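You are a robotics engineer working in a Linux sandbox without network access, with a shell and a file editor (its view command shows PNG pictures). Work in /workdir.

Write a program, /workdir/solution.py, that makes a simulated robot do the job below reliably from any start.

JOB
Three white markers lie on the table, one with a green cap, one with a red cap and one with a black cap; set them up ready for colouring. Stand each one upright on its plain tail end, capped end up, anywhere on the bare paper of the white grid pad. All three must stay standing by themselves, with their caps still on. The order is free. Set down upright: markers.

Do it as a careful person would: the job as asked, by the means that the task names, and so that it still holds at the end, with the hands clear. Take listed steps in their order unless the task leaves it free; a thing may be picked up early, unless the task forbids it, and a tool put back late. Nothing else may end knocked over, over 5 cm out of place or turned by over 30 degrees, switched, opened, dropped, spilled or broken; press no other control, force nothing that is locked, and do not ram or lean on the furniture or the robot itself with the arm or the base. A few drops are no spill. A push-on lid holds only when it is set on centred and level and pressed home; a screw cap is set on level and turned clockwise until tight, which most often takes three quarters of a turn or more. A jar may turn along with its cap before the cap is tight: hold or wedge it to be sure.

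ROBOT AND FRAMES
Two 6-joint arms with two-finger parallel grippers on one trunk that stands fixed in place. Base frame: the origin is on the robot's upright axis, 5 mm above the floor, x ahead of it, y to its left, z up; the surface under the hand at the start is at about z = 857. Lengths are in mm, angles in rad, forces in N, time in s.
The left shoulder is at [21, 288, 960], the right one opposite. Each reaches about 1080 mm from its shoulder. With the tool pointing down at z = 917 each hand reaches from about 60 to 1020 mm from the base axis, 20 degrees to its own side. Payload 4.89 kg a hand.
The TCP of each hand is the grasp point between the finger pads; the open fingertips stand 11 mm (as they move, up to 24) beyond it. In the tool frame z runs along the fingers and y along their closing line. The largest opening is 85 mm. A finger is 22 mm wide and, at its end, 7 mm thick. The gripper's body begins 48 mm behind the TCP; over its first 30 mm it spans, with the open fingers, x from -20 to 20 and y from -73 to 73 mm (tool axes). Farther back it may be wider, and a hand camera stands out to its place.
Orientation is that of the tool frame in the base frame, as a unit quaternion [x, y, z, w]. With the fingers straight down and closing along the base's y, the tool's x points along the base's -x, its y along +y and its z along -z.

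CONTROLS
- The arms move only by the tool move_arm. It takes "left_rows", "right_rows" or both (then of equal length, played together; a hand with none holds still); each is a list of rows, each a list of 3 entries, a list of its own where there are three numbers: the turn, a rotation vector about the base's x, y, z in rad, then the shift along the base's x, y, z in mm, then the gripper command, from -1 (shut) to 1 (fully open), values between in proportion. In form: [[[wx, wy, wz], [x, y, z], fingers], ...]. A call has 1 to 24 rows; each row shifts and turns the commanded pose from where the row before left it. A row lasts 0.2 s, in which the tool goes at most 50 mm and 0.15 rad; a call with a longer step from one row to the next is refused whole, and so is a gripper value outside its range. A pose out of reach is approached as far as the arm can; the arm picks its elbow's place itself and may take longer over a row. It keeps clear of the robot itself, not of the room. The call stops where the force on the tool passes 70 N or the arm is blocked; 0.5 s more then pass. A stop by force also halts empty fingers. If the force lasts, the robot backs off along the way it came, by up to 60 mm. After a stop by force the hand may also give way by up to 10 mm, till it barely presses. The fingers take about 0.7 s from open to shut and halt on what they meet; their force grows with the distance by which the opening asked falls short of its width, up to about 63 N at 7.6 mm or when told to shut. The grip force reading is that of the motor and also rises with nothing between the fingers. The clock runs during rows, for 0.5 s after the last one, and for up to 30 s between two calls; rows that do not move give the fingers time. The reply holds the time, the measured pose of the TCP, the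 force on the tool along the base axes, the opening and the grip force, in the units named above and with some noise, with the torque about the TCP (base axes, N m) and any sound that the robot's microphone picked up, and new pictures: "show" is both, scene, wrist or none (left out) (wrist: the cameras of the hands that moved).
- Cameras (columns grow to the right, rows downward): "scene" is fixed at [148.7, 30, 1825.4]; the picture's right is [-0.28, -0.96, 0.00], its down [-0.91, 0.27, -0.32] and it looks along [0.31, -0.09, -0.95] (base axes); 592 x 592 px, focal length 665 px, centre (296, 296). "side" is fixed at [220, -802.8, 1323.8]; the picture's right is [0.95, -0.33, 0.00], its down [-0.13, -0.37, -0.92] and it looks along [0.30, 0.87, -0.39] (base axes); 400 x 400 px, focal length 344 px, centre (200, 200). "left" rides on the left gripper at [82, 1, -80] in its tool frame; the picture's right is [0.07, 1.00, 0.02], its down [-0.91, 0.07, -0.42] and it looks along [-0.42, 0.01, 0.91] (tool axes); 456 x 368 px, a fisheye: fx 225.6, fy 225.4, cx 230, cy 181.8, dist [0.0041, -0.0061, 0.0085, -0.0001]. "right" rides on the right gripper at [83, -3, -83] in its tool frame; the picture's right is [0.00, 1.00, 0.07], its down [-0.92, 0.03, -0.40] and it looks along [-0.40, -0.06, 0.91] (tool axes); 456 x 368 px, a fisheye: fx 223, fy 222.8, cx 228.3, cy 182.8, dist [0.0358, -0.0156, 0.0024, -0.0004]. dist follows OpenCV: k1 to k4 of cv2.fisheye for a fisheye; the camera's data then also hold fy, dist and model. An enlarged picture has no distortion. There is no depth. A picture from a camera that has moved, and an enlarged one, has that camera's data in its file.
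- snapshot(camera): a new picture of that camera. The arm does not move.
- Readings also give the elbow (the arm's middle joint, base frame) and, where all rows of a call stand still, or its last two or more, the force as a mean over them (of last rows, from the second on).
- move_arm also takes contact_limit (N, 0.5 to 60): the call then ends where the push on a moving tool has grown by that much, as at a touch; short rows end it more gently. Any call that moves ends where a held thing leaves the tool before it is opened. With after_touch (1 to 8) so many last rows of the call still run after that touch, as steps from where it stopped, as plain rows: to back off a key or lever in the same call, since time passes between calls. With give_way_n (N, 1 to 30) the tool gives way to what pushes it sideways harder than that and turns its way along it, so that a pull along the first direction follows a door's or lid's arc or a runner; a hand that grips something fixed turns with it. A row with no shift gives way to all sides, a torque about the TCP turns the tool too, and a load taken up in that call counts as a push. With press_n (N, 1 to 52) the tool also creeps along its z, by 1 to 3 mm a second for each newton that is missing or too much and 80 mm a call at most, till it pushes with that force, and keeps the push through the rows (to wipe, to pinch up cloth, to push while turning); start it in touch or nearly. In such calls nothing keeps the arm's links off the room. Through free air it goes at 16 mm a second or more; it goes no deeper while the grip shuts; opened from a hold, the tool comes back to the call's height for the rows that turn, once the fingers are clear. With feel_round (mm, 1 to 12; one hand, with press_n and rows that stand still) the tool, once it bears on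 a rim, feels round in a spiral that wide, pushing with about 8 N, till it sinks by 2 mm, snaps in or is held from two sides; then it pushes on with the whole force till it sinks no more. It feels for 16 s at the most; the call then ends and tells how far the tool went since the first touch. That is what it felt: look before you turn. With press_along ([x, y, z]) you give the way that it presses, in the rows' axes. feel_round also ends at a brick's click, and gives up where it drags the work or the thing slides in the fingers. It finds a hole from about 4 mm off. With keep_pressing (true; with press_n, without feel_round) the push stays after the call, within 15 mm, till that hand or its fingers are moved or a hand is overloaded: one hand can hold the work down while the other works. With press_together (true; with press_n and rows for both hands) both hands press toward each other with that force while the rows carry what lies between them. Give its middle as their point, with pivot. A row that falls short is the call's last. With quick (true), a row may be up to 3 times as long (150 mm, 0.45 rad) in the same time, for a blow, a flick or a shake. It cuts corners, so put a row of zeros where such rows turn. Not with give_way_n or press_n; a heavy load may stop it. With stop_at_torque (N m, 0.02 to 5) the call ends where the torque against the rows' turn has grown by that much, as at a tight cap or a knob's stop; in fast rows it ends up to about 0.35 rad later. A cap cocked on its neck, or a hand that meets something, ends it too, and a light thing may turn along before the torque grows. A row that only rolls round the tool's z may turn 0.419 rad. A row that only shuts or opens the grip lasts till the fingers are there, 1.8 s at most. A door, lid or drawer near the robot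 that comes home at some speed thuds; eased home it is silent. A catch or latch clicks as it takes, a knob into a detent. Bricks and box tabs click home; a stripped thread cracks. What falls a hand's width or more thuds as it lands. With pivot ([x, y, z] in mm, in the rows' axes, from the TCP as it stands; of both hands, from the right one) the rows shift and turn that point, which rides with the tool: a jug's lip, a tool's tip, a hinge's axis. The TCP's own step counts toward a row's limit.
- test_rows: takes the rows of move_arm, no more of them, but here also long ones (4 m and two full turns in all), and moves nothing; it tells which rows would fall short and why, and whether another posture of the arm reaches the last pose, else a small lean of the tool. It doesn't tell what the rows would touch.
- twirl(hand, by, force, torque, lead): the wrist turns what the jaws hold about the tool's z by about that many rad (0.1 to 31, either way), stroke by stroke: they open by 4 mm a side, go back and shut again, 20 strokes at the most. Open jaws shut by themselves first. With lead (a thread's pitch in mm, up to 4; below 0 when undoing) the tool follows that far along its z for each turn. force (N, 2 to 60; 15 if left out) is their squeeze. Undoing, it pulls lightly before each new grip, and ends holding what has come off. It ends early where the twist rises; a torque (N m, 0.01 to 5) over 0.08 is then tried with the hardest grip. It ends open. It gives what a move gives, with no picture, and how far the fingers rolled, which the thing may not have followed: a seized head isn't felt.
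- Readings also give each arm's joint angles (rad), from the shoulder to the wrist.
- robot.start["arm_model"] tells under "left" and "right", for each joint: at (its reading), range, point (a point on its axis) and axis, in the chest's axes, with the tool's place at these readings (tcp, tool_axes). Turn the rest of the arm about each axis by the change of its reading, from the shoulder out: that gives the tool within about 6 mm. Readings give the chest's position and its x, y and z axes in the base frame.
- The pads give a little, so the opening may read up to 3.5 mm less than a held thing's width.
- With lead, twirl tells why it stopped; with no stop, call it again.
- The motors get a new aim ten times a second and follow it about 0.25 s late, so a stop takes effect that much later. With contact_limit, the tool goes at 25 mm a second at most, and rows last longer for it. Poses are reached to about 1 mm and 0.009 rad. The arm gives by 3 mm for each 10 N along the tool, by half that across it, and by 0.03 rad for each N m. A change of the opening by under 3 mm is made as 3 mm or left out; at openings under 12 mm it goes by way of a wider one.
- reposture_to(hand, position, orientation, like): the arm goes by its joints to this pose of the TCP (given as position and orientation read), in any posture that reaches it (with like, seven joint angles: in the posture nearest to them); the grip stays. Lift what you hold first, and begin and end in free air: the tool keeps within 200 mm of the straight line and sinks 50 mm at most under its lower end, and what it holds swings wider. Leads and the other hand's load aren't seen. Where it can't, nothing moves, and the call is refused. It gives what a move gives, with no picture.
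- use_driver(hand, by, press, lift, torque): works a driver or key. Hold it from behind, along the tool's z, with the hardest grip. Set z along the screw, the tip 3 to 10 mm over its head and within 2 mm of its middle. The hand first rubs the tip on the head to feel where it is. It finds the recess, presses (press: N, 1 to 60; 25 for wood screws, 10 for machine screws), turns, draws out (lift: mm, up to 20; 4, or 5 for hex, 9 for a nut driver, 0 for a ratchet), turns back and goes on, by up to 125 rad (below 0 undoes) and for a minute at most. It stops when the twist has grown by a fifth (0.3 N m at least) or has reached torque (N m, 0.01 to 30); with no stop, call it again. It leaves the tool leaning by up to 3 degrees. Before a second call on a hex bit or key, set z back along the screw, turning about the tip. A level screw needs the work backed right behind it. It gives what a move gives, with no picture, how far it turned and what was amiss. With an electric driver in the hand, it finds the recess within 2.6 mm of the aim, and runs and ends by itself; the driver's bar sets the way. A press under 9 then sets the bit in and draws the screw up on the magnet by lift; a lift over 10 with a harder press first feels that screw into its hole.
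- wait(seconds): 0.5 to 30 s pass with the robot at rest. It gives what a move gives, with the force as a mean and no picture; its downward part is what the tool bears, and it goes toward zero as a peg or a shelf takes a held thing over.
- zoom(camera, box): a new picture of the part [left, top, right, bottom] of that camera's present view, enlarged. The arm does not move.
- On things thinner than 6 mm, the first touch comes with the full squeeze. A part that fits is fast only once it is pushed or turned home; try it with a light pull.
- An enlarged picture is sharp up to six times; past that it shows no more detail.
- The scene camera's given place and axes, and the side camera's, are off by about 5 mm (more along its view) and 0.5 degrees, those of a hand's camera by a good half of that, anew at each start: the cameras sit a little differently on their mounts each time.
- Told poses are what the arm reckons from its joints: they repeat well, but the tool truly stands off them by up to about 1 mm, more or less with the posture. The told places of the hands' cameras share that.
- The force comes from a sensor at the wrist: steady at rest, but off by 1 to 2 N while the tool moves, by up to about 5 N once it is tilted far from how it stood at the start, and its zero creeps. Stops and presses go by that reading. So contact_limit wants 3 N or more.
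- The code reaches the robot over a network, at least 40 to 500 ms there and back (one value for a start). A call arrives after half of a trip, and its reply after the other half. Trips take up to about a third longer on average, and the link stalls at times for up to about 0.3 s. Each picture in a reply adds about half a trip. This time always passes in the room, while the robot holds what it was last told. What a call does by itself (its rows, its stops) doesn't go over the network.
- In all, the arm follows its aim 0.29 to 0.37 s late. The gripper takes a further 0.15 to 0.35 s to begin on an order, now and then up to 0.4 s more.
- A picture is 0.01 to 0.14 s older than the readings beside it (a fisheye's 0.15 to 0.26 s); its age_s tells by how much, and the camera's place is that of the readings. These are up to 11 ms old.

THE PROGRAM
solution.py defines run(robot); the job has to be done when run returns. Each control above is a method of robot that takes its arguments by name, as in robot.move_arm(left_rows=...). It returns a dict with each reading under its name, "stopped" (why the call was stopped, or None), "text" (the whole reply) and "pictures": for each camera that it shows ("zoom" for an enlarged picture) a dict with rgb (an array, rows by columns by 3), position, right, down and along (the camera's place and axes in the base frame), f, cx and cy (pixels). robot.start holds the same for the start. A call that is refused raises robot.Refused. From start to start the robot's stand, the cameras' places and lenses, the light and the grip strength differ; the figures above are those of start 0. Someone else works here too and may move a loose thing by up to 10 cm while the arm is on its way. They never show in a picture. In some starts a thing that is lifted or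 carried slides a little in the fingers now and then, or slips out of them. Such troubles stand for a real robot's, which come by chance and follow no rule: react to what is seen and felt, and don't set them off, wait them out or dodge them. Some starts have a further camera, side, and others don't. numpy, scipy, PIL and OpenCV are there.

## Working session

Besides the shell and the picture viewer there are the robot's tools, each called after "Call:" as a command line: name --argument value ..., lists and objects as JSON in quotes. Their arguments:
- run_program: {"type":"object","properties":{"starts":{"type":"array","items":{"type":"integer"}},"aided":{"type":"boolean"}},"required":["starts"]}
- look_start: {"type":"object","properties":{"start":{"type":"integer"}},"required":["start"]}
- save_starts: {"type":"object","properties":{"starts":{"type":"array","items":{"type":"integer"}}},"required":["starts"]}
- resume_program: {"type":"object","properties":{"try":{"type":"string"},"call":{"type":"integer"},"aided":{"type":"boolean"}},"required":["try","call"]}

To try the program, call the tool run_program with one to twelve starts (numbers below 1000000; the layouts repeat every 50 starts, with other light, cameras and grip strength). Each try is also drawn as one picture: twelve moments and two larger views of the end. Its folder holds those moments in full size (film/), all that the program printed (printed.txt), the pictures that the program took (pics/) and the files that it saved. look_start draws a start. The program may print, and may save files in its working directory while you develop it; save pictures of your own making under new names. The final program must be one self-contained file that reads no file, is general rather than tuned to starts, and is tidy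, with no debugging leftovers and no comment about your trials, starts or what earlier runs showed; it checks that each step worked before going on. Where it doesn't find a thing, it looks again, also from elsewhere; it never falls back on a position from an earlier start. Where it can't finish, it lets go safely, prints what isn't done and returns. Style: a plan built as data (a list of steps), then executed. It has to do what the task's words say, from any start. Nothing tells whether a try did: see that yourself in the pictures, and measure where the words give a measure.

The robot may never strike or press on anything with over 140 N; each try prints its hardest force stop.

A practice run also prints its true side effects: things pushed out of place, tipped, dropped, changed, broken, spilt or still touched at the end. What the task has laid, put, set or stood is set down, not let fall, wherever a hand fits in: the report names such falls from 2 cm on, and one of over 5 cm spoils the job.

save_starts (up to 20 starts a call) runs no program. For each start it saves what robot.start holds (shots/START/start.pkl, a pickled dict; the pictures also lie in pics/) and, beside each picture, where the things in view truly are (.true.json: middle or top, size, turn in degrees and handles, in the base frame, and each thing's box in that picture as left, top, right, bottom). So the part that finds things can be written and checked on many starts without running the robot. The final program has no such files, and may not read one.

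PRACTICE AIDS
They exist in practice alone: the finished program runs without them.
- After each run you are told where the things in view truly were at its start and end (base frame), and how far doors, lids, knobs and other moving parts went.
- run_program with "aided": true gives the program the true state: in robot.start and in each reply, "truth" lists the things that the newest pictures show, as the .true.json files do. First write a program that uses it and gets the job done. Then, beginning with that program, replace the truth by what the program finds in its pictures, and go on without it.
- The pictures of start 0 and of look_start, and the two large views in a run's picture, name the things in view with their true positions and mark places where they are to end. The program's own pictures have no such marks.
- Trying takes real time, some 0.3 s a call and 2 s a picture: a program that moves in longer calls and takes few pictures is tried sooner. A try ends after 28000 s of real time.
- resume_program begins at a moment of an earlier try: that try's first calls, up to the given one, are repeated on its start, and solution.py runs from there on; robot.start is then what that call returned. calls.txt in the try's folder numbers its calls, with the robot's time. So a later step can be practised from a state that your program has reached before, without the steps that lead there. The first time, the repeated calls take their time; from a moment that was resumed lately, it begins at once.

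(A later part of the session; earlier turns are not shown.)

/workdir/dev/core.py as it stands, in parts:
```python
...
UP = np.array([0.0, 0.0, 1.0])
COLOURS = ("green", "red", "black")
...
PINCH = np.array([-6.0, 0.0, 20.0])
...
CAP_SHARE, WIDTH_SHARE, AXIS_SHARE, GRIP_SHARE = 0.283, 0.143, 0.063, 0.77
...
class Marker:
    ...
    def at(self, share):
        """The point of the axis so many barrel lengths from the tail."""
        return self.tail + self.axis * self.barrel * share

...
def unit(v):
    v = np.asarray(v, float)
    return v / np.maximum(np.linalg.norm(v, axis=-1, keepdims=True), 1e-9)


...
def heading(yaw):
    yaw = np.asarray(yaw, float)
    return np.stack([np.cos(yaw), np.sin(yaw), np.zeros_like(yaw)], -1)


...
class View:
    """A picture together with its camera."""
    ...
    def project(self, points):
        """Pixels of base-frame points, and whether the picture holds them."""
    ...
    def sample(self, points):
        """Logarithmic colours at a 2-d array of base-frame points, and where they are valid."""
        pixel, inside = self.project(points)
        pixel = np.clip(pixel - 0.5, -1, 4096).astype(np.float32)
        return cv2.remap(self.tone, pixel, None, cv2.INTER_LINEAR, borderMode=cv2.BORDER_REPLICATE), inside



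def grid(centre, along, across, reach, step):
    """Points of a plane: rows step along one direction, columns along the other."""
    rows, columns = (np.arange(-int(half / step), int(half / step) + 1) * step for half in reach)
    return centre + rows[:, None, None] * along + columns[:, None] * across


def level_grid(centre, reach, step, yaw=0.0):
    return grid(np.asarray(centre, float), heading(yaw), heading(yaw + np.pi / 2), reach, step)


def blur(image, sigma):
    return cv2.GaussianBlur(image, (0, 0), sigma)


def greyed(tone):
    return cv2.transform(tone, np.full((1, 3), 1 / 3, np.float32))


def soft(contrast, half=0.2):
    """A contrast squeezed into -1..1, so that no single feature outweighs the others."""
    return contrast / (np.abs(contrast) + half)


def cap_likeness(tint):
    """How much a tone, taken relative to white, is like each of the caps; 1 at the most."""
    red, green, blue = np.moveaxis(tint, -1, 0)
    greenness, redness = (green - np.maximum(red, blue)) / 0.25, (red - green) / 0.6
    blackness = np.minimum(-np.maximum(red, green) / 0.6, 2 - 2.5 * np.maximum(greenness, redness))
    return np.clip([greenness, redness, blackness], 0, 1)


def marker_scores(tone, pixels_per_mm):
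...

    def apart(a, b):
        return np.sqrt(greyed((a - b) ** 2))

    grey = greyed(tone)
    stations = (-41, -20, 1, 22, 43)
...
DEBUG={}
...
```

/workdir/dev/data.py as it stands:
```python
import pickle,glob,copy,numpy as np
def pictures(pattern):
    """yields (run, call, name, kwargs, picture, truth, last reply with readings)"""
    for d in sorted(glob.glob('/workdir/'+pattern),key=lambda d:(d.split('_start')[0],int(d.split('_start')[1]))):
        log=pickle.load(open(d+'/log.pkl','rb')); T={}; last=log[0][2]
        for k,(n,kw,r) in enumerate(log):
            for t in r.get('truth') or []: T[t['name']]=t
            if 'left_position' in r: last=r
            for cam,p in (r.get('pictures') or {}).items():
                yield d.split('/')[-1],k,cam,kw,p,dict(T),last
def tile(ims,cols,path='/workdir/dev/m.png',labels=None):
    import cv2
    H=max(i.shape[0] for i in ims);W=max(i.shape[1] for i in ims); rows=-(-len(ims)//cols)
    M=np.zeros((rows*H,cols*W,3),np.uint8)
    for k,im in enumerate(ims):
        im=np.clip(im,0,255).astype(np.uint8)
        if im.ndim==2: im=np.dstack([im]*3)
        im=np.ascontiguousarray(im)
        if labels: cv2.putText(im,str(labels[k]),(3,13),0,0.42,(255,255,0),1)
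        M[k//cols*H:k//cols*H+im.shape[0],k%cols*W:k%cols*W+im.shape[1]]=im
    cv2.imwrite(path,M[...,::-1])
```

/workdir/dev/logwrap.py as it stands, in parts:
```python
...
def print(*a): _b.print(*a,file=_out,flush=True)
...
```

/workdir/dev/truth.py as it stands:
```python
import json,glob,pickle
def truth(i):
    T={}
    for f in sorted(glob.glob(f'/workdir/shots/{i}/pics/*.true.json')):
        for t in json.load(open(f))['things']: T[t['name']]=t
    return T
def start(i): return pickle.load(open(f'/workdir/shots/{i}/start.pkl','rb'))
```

View /workdir/dev/m.png

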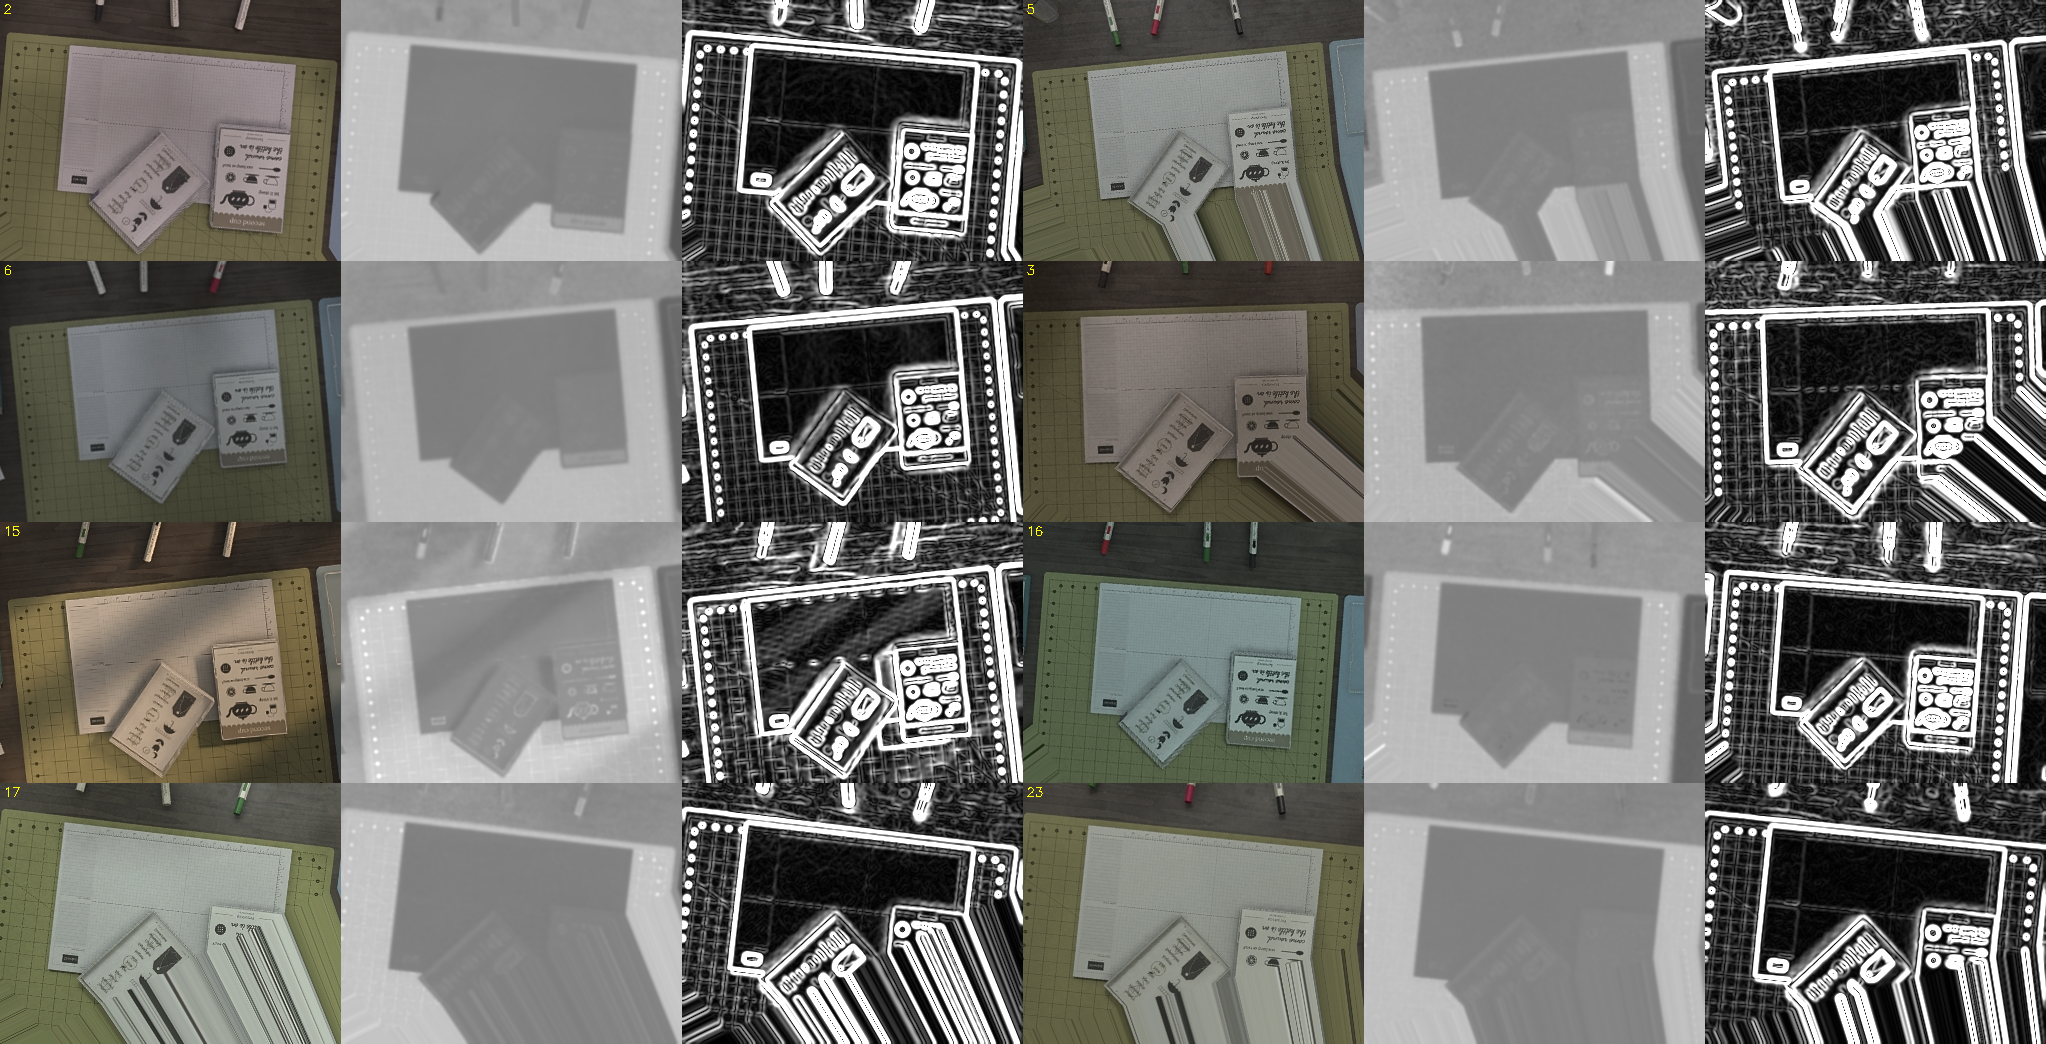

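```bash
cd /workdir && cat > src/32_desk.py <<'EOF'


def detail(view, points):
    """The fine pattern that a hand camera sees past its fingers on a plane, evened in strength."""
    tone, seen = view.sample(points)
    seen &= view.project(points)[0][..., 1] < view.centre[1]
    pattern = blur(greyed(tone), 1.0) - blur(greyed(tone), 3.0)
    return pattern / np.sqrt(blur(pattern ** 2, 4.0) + 1e-3) * ndimage.binary_erosion(seen, iterations=3)


def find_table(pairs):
    """The height at which the pictures of each pair agree best, or None."""
    def agreement(height, step):
        first, second = np.moveaxis([[detail(view, level_grid([*pair[0].eye[:2], height], (300, 300), step))
                                      for view in pair] for pair in pairs], 1, 0)
        both = (first != 0) & (second != 0)
        return 2 * np.sum(first * second) / (np.sum(first[both] ** 2 + second[both] ** 2) + 100)

    heights = min(pair[0].eye[2] for pair in pairs) - np.geomspace(150, 700, 80)
    rough = max(heights, key=lambda height: agreement(height, 6))
    DEBUG['t']=(heights,[agreement(h,6) for h in heights])
    score, height = max((agreement(height, 3), height) for height in rough + np.arange(-10, 11, 2))
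    DEBUG['s']=score
    return height if score > 0.3 else None


def find_paper(view, height):
    """The outline of the pad and spots [x, y, z, clearance] on its bare paper, or None.

    The pad is the wide, pale area with blank stretches that lies on the olive mat.
    """
    step = 2.0
    points = level_grid([700, 0, height], (500, 560), step)
    tone, seen = view.sample(points)
    edges = np.hypot(*np.gradient(blur(greyed(tone), 1.5)))
    clearance = step * ndimage.distance_transform_edt((blur(edges, 2.0) < 0.022) & seen)
    tone = blur(tone, 1.2)

    blanks, count = ndimage.label(clearance > 25)
    best_share, pad = 0.5, None
    for blank in (blanks == label for label in range(1, count + 1)):
        tint = tone - np.median(tone[blank], axis=0)
        olive = tint[..., 1] - tint[..., 2] > 0.2
        pale = cv2.morphologyEx(np.uint8(seen & ~olive & (greyed(tint) > -0.7)), cv2.MORPH_OPEN, np.ones((13, 13)))
        parts = ndimage.label(pale)[0]
        area = ndimage.binary_fill_holes(np.isin(parts, parts[blank & (parts > 0)]))
        rim = seen & (np.abs(step * ndimage.distance_transform_edt(~area) - 5) < 2)
        share = np.sum(olive & rim & (tint[..., 2] < -0.35)) / (rim.sum() + 300)
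        DEBUG.setdefault('p',[]).append((round(share,2),round(area.sum()*step**2/100)))
        if share > best_share and area.sum() * step ** 2 > 200 ** 2:
            best_share, pad = share, area
    if pad is None:
        return None
    spots = np.dstack([points, clearance * pad])[::8, ::8].reshape(-1, 4)
    return ConvexHull(points[pad][:, :2]), spots[spots[:, 3] > 30]


EOF
cat > dev/p2.py <<'EOF'
import sys,time; sys.path.insert(0,'dev')
from core import *
import core
from data import *
from truth import *
ims=[];lab=[]
def true_clear(T,pts):
    def box(t):
        a=np.radians(t['yaw']); q=pts[:,:2]-t['centre'][:2]
        u=np.abs(np.c_[q@heading(a)[:2],q@heading(a+np.pi/2)[:2]])-np.array(t['size'][:2])/2
        return np.linalg.norm(np.maximum(u,0),axis=1)+np.minimum(u.max(1),0)
    return np.min([-box(T['grid paper pad'])]+[box(T[n]) for n in('tea stamp case','month stamp case') if n in T],0)
def test(tag,p,T):
    v=View(p); pad=T['grid paper pad']; core.DEBUG['p']=[]; t=time.process_time()
    r=find_paper(v,pad['foot_top_z'][1]); t=time.process_time()-t
    c=np.array([*pad['centre'][:2],pad['foot_top_z'][1]])
    im=np.ascontiguousarray(np.exp(v.sample(level_grid(c,(240,300),2.5))[0]))
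    msg='NONE'
    if r:
        hull,spots=r; px=lambda q:((q[...,:2]-c[:2])/2.5+[96,120])[...,::-1].astype(np.int32)
        cv2.polylines(im,[px(hull.points[hull.vertices])],True,(255,0,0))
        for s in spots: cv2.circle(im,tuple(int(a) for a in px(s)),1,(0,255,0) if s[3]>45 else (0,0,255),-1)
        msg=f'n{len(spots)}'+(f' min{true_clear(T,spots).min():.0f}' if len(spots) else '')
    sh=sorted(core.DEBUG['p'],reverse=True)
    bad=not r or len(spots)<15 or true_clear(T,spots).min()<18
    if bad: print(tag,msg,sh[:4],round(t,1))
    stats.append((sh[0][0] if sh else 0,len(spots) if r else 0,t))
    if bad or len(stats)%8==0: ims.append(im); lab.append(tag+' '+msg)
stats=[]
if sys.argv[1]=='shots':
    for i in range(40): test(str(i),start(i)['pictures']['scene'],truth(i))
else:
  for run,k,cam,kw,p,T,last in pictures(sys.argv[1]):
    if cam=='scene' and k>0: test(f'{run[9:]} {k}',p,T)
print(len(stats),np.percentile(stats,[0,10,50,100],axis=0).round(2).tolist())
tile(ims[:32],8,labels=lab)
EOF
cat > dev/t2.py <<'EOF'
import sys,time; sys.path.insert(0,'dev')
from core import *
import core
from data import *
R={}
for run,k,cam,kw,p,T,last in pictures('runs/006*'):
    if cam in('left','right') and k<5: R.setdefault(run,({},T))[0].setdefault(cam,[]).append(View(p))
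for run,(P,T) in R.items():
    t=time.process_time(); z=find_table(list(P.values())); h,s=core.DEBUG['t']; s=np.array(s)
    print(run,round(z-T['red marker']['foot_top_z'][0],1),round(core.DEBUG['s'],2),s.max().round(2),s[np.abs(h-z)>60].max().round(2),round(time.process_time()-t,1))
EOF
cat src/*.py > dev/core.py; export OMP_NUM_THREADS=1; python dev/t2.py; python dev/p2.py 'runs/00[456]*'
```

```text
006_start11 -2.7 0.85 0.92 0.7 1.8
006_start12 -1.9 0.96 0.98 0.71 1.8
006_start18 3.9 0.94 0.96 0.67 1.7
006_start19 0.3 0.94 0.96 0.74 1.8
006_start20 -0.4 0.92 0.95 0.67 1.8
006_start21 -5.7 0.91 0.94 0.68 1.8
006_start22 2.3 0.77 0.85 0.66 1.8
006_start24 3.3 0.87 0.88 0.49 1.8
31 24 n71 min11 [(np.float64(0.77), 1155), (np.float64(0.77), 1154), (np.float64(0.77), 1151), (np.float64(0.76), 1145)] 0.3
8 72 n61 min12 [(np.float64(0.78), 1248), (np.float64(0.69), 1217), (np.float64(0.69), 1214), (np.float64(0.69), 1214)] 0.6
9 28 n88 min12 [(np.float64(0.77), 1294), (np.float64(0.41), 1295), (np.float64(0.38), 2789), (np.float64(0.16), 853)] 0.4
9 52 n81 min12 [(np.float64(0.75), 1286), (np.float64(0.41), 1294), (np.float64(0.4), 2805), (np.float64(0.17), 854)] 0.3
10 3 n105 min7 [(np.float64(0.79), 1241), (np.float64(0.79), 1240), (np.float64(0.41), 2086), (np.float64(0.31), 5645)] 0.4
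10 27 n71 min7 [(np.float64(0.79), 1246), (np.float64(0.79), 1240), (np.float64(0.78), 1238), (np.float64(0.41), 2087)] 0.4
10 51 n65 min7 [(np.float64(0.79), 1246), (np.float64(0.79), 1244), (np.float64(0.79), 1240), (np.float64(0.78), 1238)] 0.4
10 75 n42 min7 [(np.float64(0.8), 1246), (np.float64(0.79), 1246), (np.float64(0.79), 1242), (np.float64(0.79), 1239)] 0.4
14 3 n87 min10 [(np.float64(0.78), 1199), (np.float64(0.77), 1194), (np.float64(0.22), 6923), (np.float64(0.22), 6922)] 0.5
14 21 n89 min10 [(np.float64(0.77), 1195), (np.float64(0.21), 6923), (np.float64(0.2), 6928), (np.float64(0.19), 6920)] 0.5
12 59 n58 min4 [(np.float64(0.74), 1288), (np.float64(0.43), 1138), (np.float64(0.21), 4232), (np.float64(0.2), 830)] 0.7
20 54 n60 min18 [(np.float64(0.77), 1596), (np.float64(0.31), 852), (np.float64(0.17), 804), (np.float64(0.04), 7461)] 0.4
81 [[0.56, 23.0, 0.2], [0.61, 40.0, 0.25], [0.77, 71.0, 0.39], [0.8, 169.0, 0.75]]
```

View /workdir/dev/m.png

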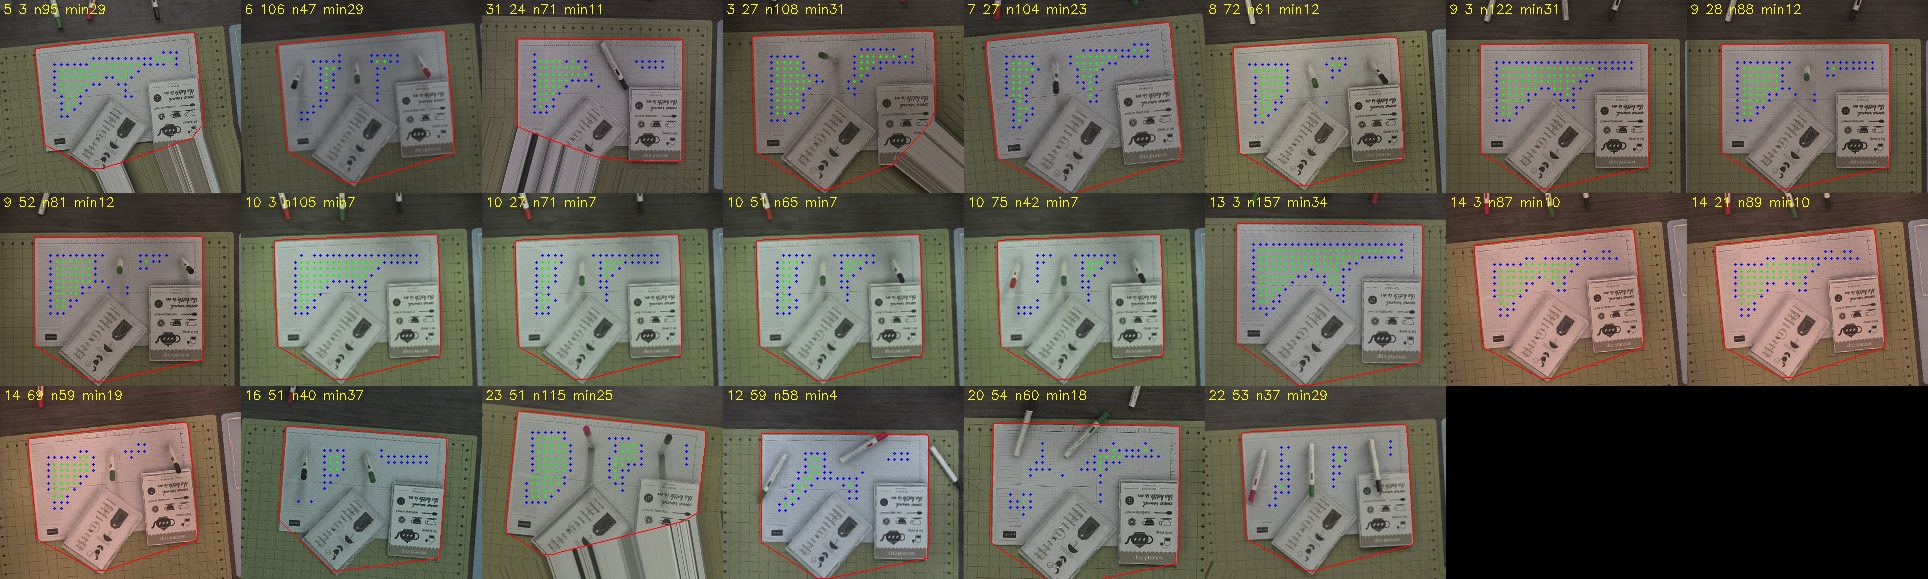

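```bash
cd /workdir && python - <<'EOF'
s=open('src/32_desk.py').read()
a=s.index('    step = 2.0\n')
s=s[:a]+'''    step = 2.0
    points = level_grid([700, 0, height], (500, 560), step)
    tone, seen = view.sample(points)
    edges = blur(np.hypot(*np.gradient(blur(greyed(tone), 1.5))), 2.0)
    tone = blur(tone, 1.2)

    def away_from(mask):
        return step * ndimage.distance_transform_edt(~mask)

    blanks, count = ndimage.label(away_from((edges > FAINT_EDGE) | ~seen) > 25)
    best_share, pad = 0.45, None
    for blank in (blanks == label for label in range(1, count + 1)):
        tint = tone - np.median(tone[blank], axis=0)
        olive = tint[..., 1] - tint[..., 2] > 0.2
        pale = cv2.morphologyEx(np.uint8(seen & ~olive & (greyed(tint) > -0.7)), cv2.MORPH_OPEN, np.ones((13, 13)))
        parts = ndimage.label(pale)[0]
        area = ndimage.binary_fill_holes(np.isin(parts, parts[blank & (parts > 0)]))
        rim = seen & (np.abs(away_from(area) - 5) < 2)
        share = np.sum(olive & rim & (tint[..., 2] < -0.35)) / (rim.sum() + 200)
        DEBUG.setdefault('p',[]).append((float(round(share,2)),round(area.sum()*step**2/100)))
        if share > best_share and area.sum() * step ** 2 > 200 ** 2:
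            best_share, pad = share, area
    if pad is None:
        return None

    margin = away_from(~pad)
    edges[margin < RULER_WIDTH] = 0
    clearance = np.min([margin, away_from(edges > FAINT_EDGE) - 5, away_from(edges > BOLD_EDGE) - 20], axis=0)
    spots = np.dstack([points, clearance])[::8, ::8].reshape(-1, 4)
    return ConvexHull(points[pad][:, :2]), spots[spots[:, 3] > 32]

FAINT_EDGE,BOLD_EDGE,RULER_WIDTH=0.026,0.06,28

'''
open('src/32_desk.py','w').write(s)
EOF
cat src/*.py > dev/core.py; export OMP_NUM_THREADS=1; python dev/p2.py shots; cp dev/m.png dev/m1.png; python dev/p2.py 'runs/00[456]*'
```

```text
3 n160 min-76 [(0.52, 1567), (0.45, 1599), (0.44, 1596), (0.44, 108)] 0.4
7 n159 min17 [(0.82, 1586), (0.35, 765), (0.32, 9859), (0.32, 9854)] 0.4
8 n119 min15 [(0.67, 1192), (0.29, 4033), (0.25, 5829), (0.18, 150)] 0.4
11 n161 min-161 [(0.6, 1865), (0.57, 1843), (0.47, 250), (0.41, 155)] 0.5
13 n168 min17 [(0.72, 1556), (0.43, 305), (0.39, 211), (0.25, 124)] 0.3
14 n111 min12 [(0.78, 1193), (0.76, 1187), (0.48, 876), (0.27, 75)] 0.4
17 n173 min16 [(0.65, 1152), (0.34, 136), (0.06, 1849), (0.05, 3618)] 0.4
18 n142 min18 [(0.69, 1376), (0.68, 1362), (0.52, 222), (0.52, 222)] 0.5
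25 n109 min12 [(0.76, 1211), (0.5, 477), (0.46, 577), (0.45, 556)] 0.4
26 n125 min13 [(0.83, 1297), (0.49, 133), (0.46, 138), (0.46, 132)] 0.6
33 n144 min-26 [(0.74, 1572), (0.68, 1459), (0.35, 114), (0.23, 346)] 0.5
37 n171 min16 [(0.7, 1377), (0.32, 46), (0.16, 147), (0.1, 3934)] 0.3
40 [[0.45, 101.0, 0.28], [0.6, 110.9, 0.33], [0.76, 143.5, 0.42], [0.84, 192.0, 0.63]]
25 3 n110 min12 [(0.82, 1217), (0.34, 896), (0.2, 868), (0.17, 866)] 0.4
25 31 n73 min12 [(0.82, 1220), (0.82, 1215), (0.74, 1227), (0.73, 1227)] 0.4
25 58 n60 min12 [(0.8, 1211), (0.77, 1221), (0.73, 1229), (0.33, 899)] 0.4
25 86 n32 min12 [(0.8, 1211), (0.79, 1221), (0.73, 1230), (0.37, 899)] 0.4
7 3 n161 min17 [(0.83, 1582), (0.41, 769), (0.24, 2090), (0.17, 1757)] 0.3
7 27 n117 min17 [(0.84, 1584), (0.83, 1581), (0.43, 768), (0.23, 2226)] 0.4
7 51 n112 min17 [(0.81, 1576), (0.41, 769), (0.15, 1782), (0.09, 9874)] 0.3
7 75 n90 min17 [(0.81, 1579), (0.8, 1574), (0.4, 769), (0.23, 2288)] 0.4
8 3 n119 min15 [(0.67, 1198), (0.27, 2267), (0.18, 1419), (0.12, 1165)] 0.5
8 28 n87 min15 [(0.73, 1215), (0.67, 1196), (0.67, 1196), (0.25, 2318)] 0.4
8 52 n69 min15 [(0.73, 1216), (0.73, 1214), (0.67, 1196), (0.66, 1188)] 0.4
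8 72 n70 min15 [(0.73, 1217), (0.72, 1214), (0.71, 1211), (0.65, 1188)] 0.4
9 28 n85 min10 [(0.82, 1294), (0.81, 1302), (0.45, 1295), (0.2, 856)] 0.4
9 52 n82 min10 [(0.79, 1288), (0.45, 1294), (0.2, 857), (0.16, 1868)] 0.4
9 78 n51 min10 [(0.8, 1300), (0.8, 1299), (0.8, 1291), (0.78, 1283)] 0.5
10 3 n128 min9 [(0.83, 1241), (0.44, 2087), (0.31, 5633), (0.31, 992)] 0.4
13 3 n174 min17 [(0.84, 1597), (0.14, 679), (0.03, 4165), (0.03, 4163)] 0.2
13 21 n174 min17 [(0.84, 1597), (0.12, 681), (0.04, 4150), (0.03, 4165)] 0.2
13 45 n126 min17 [(0.84, 1597), (0.09, 681), (0.03, 4166), (0.03, 663)] 0.2
13 69 n103 min17 [(0.84, 1596), (0.15, 682), (0.11, 681), (0.04, 4160)] 0.2
13 93 n54 min17 [(0.82, 1590), (0.82, 1588), (0.09, 681), (0.03, 4164)] 0.2
14 3 n119 min10 [(0.82, 1194), (0.25, 6923), (0.17, 6938), (0.16, 6939)] 0.5
14 21 n118 min10 [(0.82, 1195), (0.24, 6923), (0.16, 6934), (0.15, 6941)] 0.4
14 45 n83 min12 [(0.82, 1198), (0.82, 1195), (0.2, 6910), (0.18, 6937)] 0.5
14 69 n73 min12 [(0.82, 1201), (0.82, 1200), (0.81, 1194), (0.24, 6926)] 0.4
14 93 n40 min13 [(0.82, 1199), (0.82, 1195), (0.81, 1193), (0.22, 6931)] 0.4
17 3 n172 min16 [(0.65, 1154), (0.11, 1941), (0.06, 3227), (0.04, 3628)] 0.3
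17 28 n133 min16 [(0.63, 1148), (0.63, 1148), (0.06, 2299), (0.05, 3772)] 0.3
17 54 n86 min15 [(0.61, 1146), (0.6, 1144), (0.6, 1143), (0.1, 1988)] 0.3
17 78 n60 min15 [(0.59, 1140), (0.59, 1138), (0.59, 1138), (0.05, 3752)] 0.3
11 53 n71 min16 [(0.82, 1568), (0.81, 1565), (0.62, 1519), (0.52, 517)] 0.4
12 59 n61 min16 [(0.78, 1288), (0.46, 1138), (0.22, 4230), (0.18, 823)] 0.4
19 51 n110 min12 [(0.8, 1552), (0.73, 1530), (0.34, 142), (0.17, 3143)] 0.3
81 [[0.59, 22.0, 0.22], [0.64, 37.0, 0.25], [0.81, 85.0, 0.36], [0.84, 181.0, 0.6]]
```

View /workdir/dev/m.png

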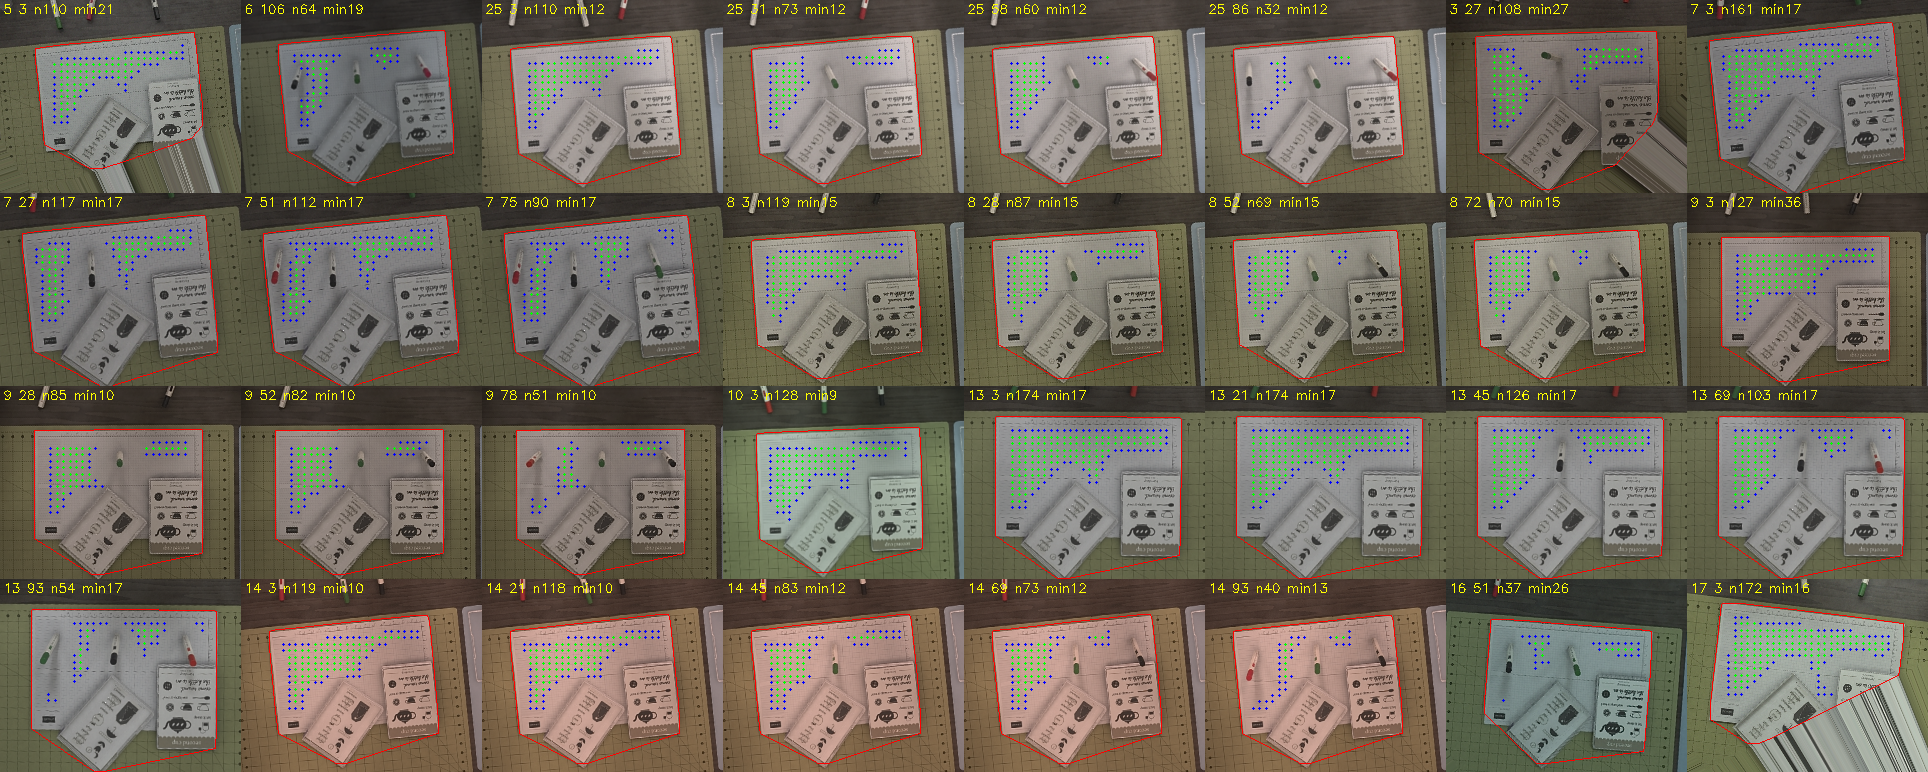

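View /workdir/dev/m1.png

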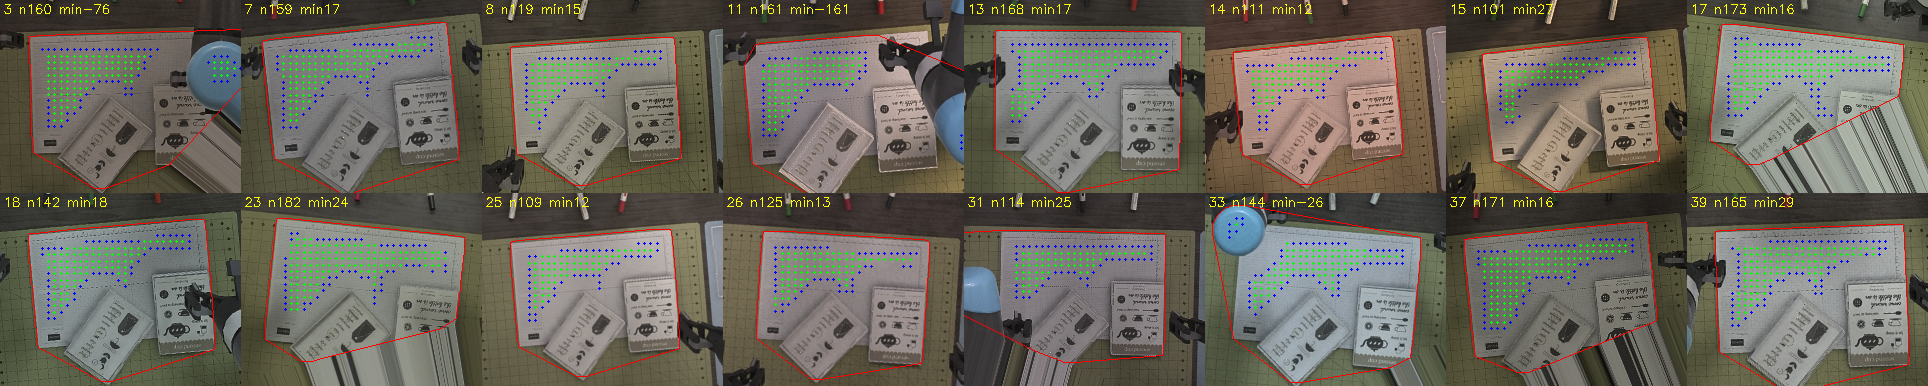

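```bash
cd /workdir && cat > src/31_held.py <<'EOF'


def seen_standing(view, marker):
    """Whether the marker's cap shows where it would be if the marker stood."""
    cap = marker.at(1 + CAP_SHARE / 2)
    across = unit(np.cross(cap - view.eye, UP))
    along = unit(np.cross(across, cap - view.eye))
    tone, seen = view.sample(grid(cap, along, across, (7, 20), 1.0))
    barrel = view.sample(grid(marker.at(0.55), UP, across, (40, 4), 1.0))[0]
    tone = blur(tone, 1.5)
    middle, left, right = tone[:, 11:-11], tone[:, :-22], tone[:, 22:]
    likeness = cap_likeness(middle - np.median(barrel, axis=(0, 1)))[COLOURS.index(marker.colour)]
    DEBUG['st']=np.max(likeness * soft(np.minimum(apart(middle, left), apart(middle, right))))*seen.all()
    return DEBUG['st'] > 0.4


def held_axis(view, marker, closing_line):
    """The true direction of a held marker, from how the two edges of its barrel converge; or None."""
    step, middle = 0.1, marker.at(0.31)
    points = grid(middle, marker.axis, closing_line, (0.27 * marker.barrel, 15), step)
    tone = cv2.GaussianBlur(view.sample(points)[0], (0, 0), sigmaX=2, sigmaY=8)[::5]
    edges = soft(apart(np.roll(tone, 2, axis=1), np.roll(tone, -2, axis=1)), HALF[0])
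    rows, columns = edges.shape

    slopes = np.linspace(-0.1, 0.1, 401)
    shears = [np.float32([[1, 5 * slope, -2.5 * slope * rows], [0, 1, 0]]) for slope in slopes]
    lines = np.array([cv2.warpAffine(edges, shear, (columns, rows), flags=cv2.INTER_CUBIC | cv2.WARP_INVERSE_MAP)
                      .mean(axis=0) for shear in shears])
    strength, offsets = lines.max(axis=0), (np.arange(columns) - columns // 2) * step
    plausible = np.abs((offsets - offsets[:, None]) / (WIDTH_SHARE * marker.barrel) - 0.97) < 0.17
    pair = np.unravel_index(np.argmax(strength * strength[:, None] * plausible), plausible.shape)
    DEBUG['e']=(strength[list(pair)]/np.median(strength),offsets[list(pair)],[slopes[lines[:, edge].argmax()] for edge in pair],edges)
    sights = [np.cross(middle + offsets[edge] * closing_line - view.eye,
                       marker.axis + slopes[lines[:, edge].argmax()] * closing_line) for edge in pair]
    axis = unit(np.cross(*sights))
    return axis * np.sign(axis @ marker.axis)
HALF=[0.2]
EOF
python - <<'EOF'
s=open('src/30_markers.py').read()
s=s.replace('''    def apart(a, b):
        return np.sqrt(greyed((a - b) ** 2))

''','').replace('''def soft(''','''def apart(tone, other):
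    return np.sqrt(greyed((tone - other) ** 2))


def soft(''')
open('src/30_markers.py','w').write(s)
EOF
cat > dev/h1.py <<'EOF'
import sys,time; sys.path.insert(0,'dev')
from core import *
import core
from data import *
core.HALF[0]=float(sys.argv[2]); res=[];ims=[];lab=[]
for run,k,cam,kw,p,T,last in pictures(sys.argv[1]):
    if cam=='zoom' and kw['camera']!='scene':
        side=kw['camera']; R=Rotation.from_quat(last[side+'_orientation']).as_matrix(); pinch=last[side+'_position']+R@PINCH
        if last[side+'_opening']<8: continue
        c=min(COLOURS,key=lambda c:np.linalg.norm(T[c+' marker']['centre']-pinch)); t=T[c+' marker']; L=t['size'][2]*113/139
        lying=R[2,0]>0
        axis=-unit(np.cross(UP,R[:,1])) if lying else UP
        m=Marker(c,pinch-axis*GRIP_SHARE*L,axis,L); t0=time.process_time()
        a=held_axis(View(p),m,R[:,1]); e=core.DEBUG['e']
        est=np.degrees(np.arccos(a[2])); res.append((lying,est-t['tilt'],min(e[0]),np.diff(e[1])[0]/L/WIDTH_SHARE,np.degrees(a@R[:,1])))
        if abs(est-t['tilt'])>1.8:
            print(run,k,round(est,1),t['tilt'],np.round(res[-1][2:],2))
            im=np.dstack([e[3]*400]*3).clip(0,255).astype(np.uint8); im=cv2.resize(im,None,fx=1,fy=3); H=im.shape[0]
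            for o,sl in zip(e[1],e[2]):
                for r in range(0,H,12): im[r:r+3,int(round(150+o*10+sl*5*(r-H/2)/3))]=(255,0,0)
            ims.append(im); lab.append(f'{run} {k}')
res=np.array(res)
for l in (1,0):
    r=res[res[:,0]==l]; print(len(r),np.percentile(r[:,1:],[0,5,50,95,100],axis=0).T.round(2).tolist())
print(time.process_time()-t0)
if ims: tile(ims[:12],6,labels=lab)
EOF
cat src/*.py > dev/core.py; export OMP_NUM_THREADS=1; python dev/h1.py 'runs/00[456]*' 0.5 | tail -3;  python dev/h1.py 'runs/00[456]*' 0.08 | tail -3; python dev/h1.py 'runs/00[456]*' 0.2
```

```text
57 [[-1.62, -1.23, -0.48, 0.0, 0.26], [2.9, 3.26, 3.77, 4.95, 8.37], [0.96, 0.97, 1.0, 1.06, 1.08], [-1.48, -1.02, -0.09, 0.89, 1.52]]
125 [[-15.97, -10.77, 0.9, 7.64, 16.62], [1.68, 2.15, 2.93, 3.83, 5.04], [0.81, 0.83, 0.98, 1.11, 1.14], [-4.51, -0.9, 0.02, 0.82, 1.98]]
0.16482471400000165
57 [[-2.39, -1.84, -0.46, 0.0, 0.26], [2.08, 2.15, 2.34, 2.7, 3.78], [0.96, 0.97, 1.0, 1.06, 1.08], [-1.53, -1.01, -0.1, 0.87, 1.52]]
125 [[-14.85, -10.79, 0.94, 6.66, 13.34], [1.59, 1.74, 2.21, 2.64, 3.16], [0.81, 0.85, 0.99, 1.11, 1.14], [-4.49, -0.99, 0.01, 0.85, 1.12]]
0.16541638400000025
004_start1 77 3.0 0 [ 2.49  1.   -0.31]
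004_start2 21 3.6 1 [2.82 0.83 0.37]
004_start2 49 4.2 0 [2.31 0.85 0.48]
004_start2 52 1.9 0 [2.34 0.85 0.32]
004_start5 23 2.2 0 [ 2.67  0.97 -0.09]
004_start5 47 4.4 0 [ 2.62  1.14 -0.28]
004_start5 50 6.4 0 [ 2.96  0.97 -0.71]
004_start5 74 8.4 1 [ 2.32  1.06 -0.59]
004_start5 77 5.3 1 [ 2.38  1.07 -0.46]
004_start6 72 3.8 2 [ 3.42  0.87 -0.3 ]
004_start6 96 5.7 1 [ 2.73  0.85 -0.73]
004_start6 99 5.9 1 [ 2.48  0.86 -0.79]
004_start25 21 2.9 0 [ 2.57  1.02 -0.04]
004_start25 48 8.3 0 [ 2.34  0.94 -1.23]
004_start25 51 8.0 0 [ 2.35  0.94 -1.26]
004_start31 20 27.3 11 [ 2.72  0.81 -4.53]
005_start3 42 2.4 0 [2.65 0.87 0.66]
005_start3 68 2.2 0 [2.55 0.83 0.14]
005_start4 44 2.3 0 [ 2.85  1.07 -0.24]
005_start4 46 3.0 0 [ 2.69  1.05 -0.29]
005_start4 72 3.8 0 [ 2.25  1.01 -0.06]
005_start7 42 5.2 1 [ 2.69  1.04 -0.27]
005_start7 44 5.0 1 [ 2.76  1.03 -0.25]
005_start8 21 3.5 0 [3.14 0.97 0.49]
005_start9 19 4.0 0 [ 2.4   1.11 -0.6 ]
005_start9 69 2.2 0 [2.82 0.85 0.04]
005_start10 68 3.6 1 [3.08 0.99 0.74]
005_start13 36 10.1 1 [ 1.99  0.99 -1.58]
005_start13 84 5.9 0 [ 3.15  0.99 -0.78]
005_start13 86 4.6 0 [ 3.08  1.07 -0.31]
005_start14 36 0.1 2 [ 2.92  0.9  -0.28]
005_start14 60 3.5 1 [3.58 0.92 0.33]
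005_start14 62 5.3 1 [3.58 0.95 0.53]
005_start14 84 12.8 1 [ 2.62  1.01 -1.96]
005_start14 86 12.7 1 [ 2.46  0.99 -1.93]
005_start15 19 4.8 0 [ 2.81  0.98 -0.2 ]
005_start15 21 4.8 0 [ 2.85  0.97 -0.19]
005_start17 21 3.1 0 [ 2.13  1.03 -0.2 ]
005_start17 45 2.0 0 [ 3.    0.94 -0.05]
005_start17 47 1.9 0 [3.18 0.96 0.07]
005_start23 66 10.2 1 [3.21 0.88 1.22]
005_start23 68 10.1 1 [3.17 0.93 1.64]
006_start11 19 5.2 16 [2.97 0.95 0.29]
006_start12 18 1.8 16 [3.44 1.02 0.16]
006_start12 35 4.2 16 [3.02 0.89 0.45]
006_start12 52 0.6 16 [ 2.7   0.91 -0.18]
006_start18 18 3.0 16 [2.46 0.98 0.61]
006_start18 34 2.0 16 [2.81 1.14 0.11]
006_start18 51 3.1 12 [2.88 0.98 0.81]
006_start19 28 1.2 16 [2.86 1.04 0.09]
006_start20 19 12.2 16 [3.02 1.1  0.01]
006_start21 19 7.8 12 [2.72 1.02 0.36]
006_start21 52 1.5 12 [ 2.43  0.96 -0.29]
006_start24 19 1.4 12 [2.46 0.98 0.19]
006_start24 36 3.0 12 [ 2.04  1.07 -0.36]
57 [[-1.67, -1.35, -0.46, 0.0, 0.26], [2.56, 2.73, 3.04, 3.7, 5.81], [0.96, 0.97, 1.0, 1.06, 1.08], [-1.51, -1.0, -0.1, 0.88, 1.52]]
125 [[-15.42, -10.78, 1.08, 8.2, 16.3], [1.67, 1.98, 2.62, 3.2, 4.19], [0.81, 0.85, 0.99, 1.11, 1.14], [-4.53, -0.9, 0.01, 0.82, 1.64]]
0.16926806399999705
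```

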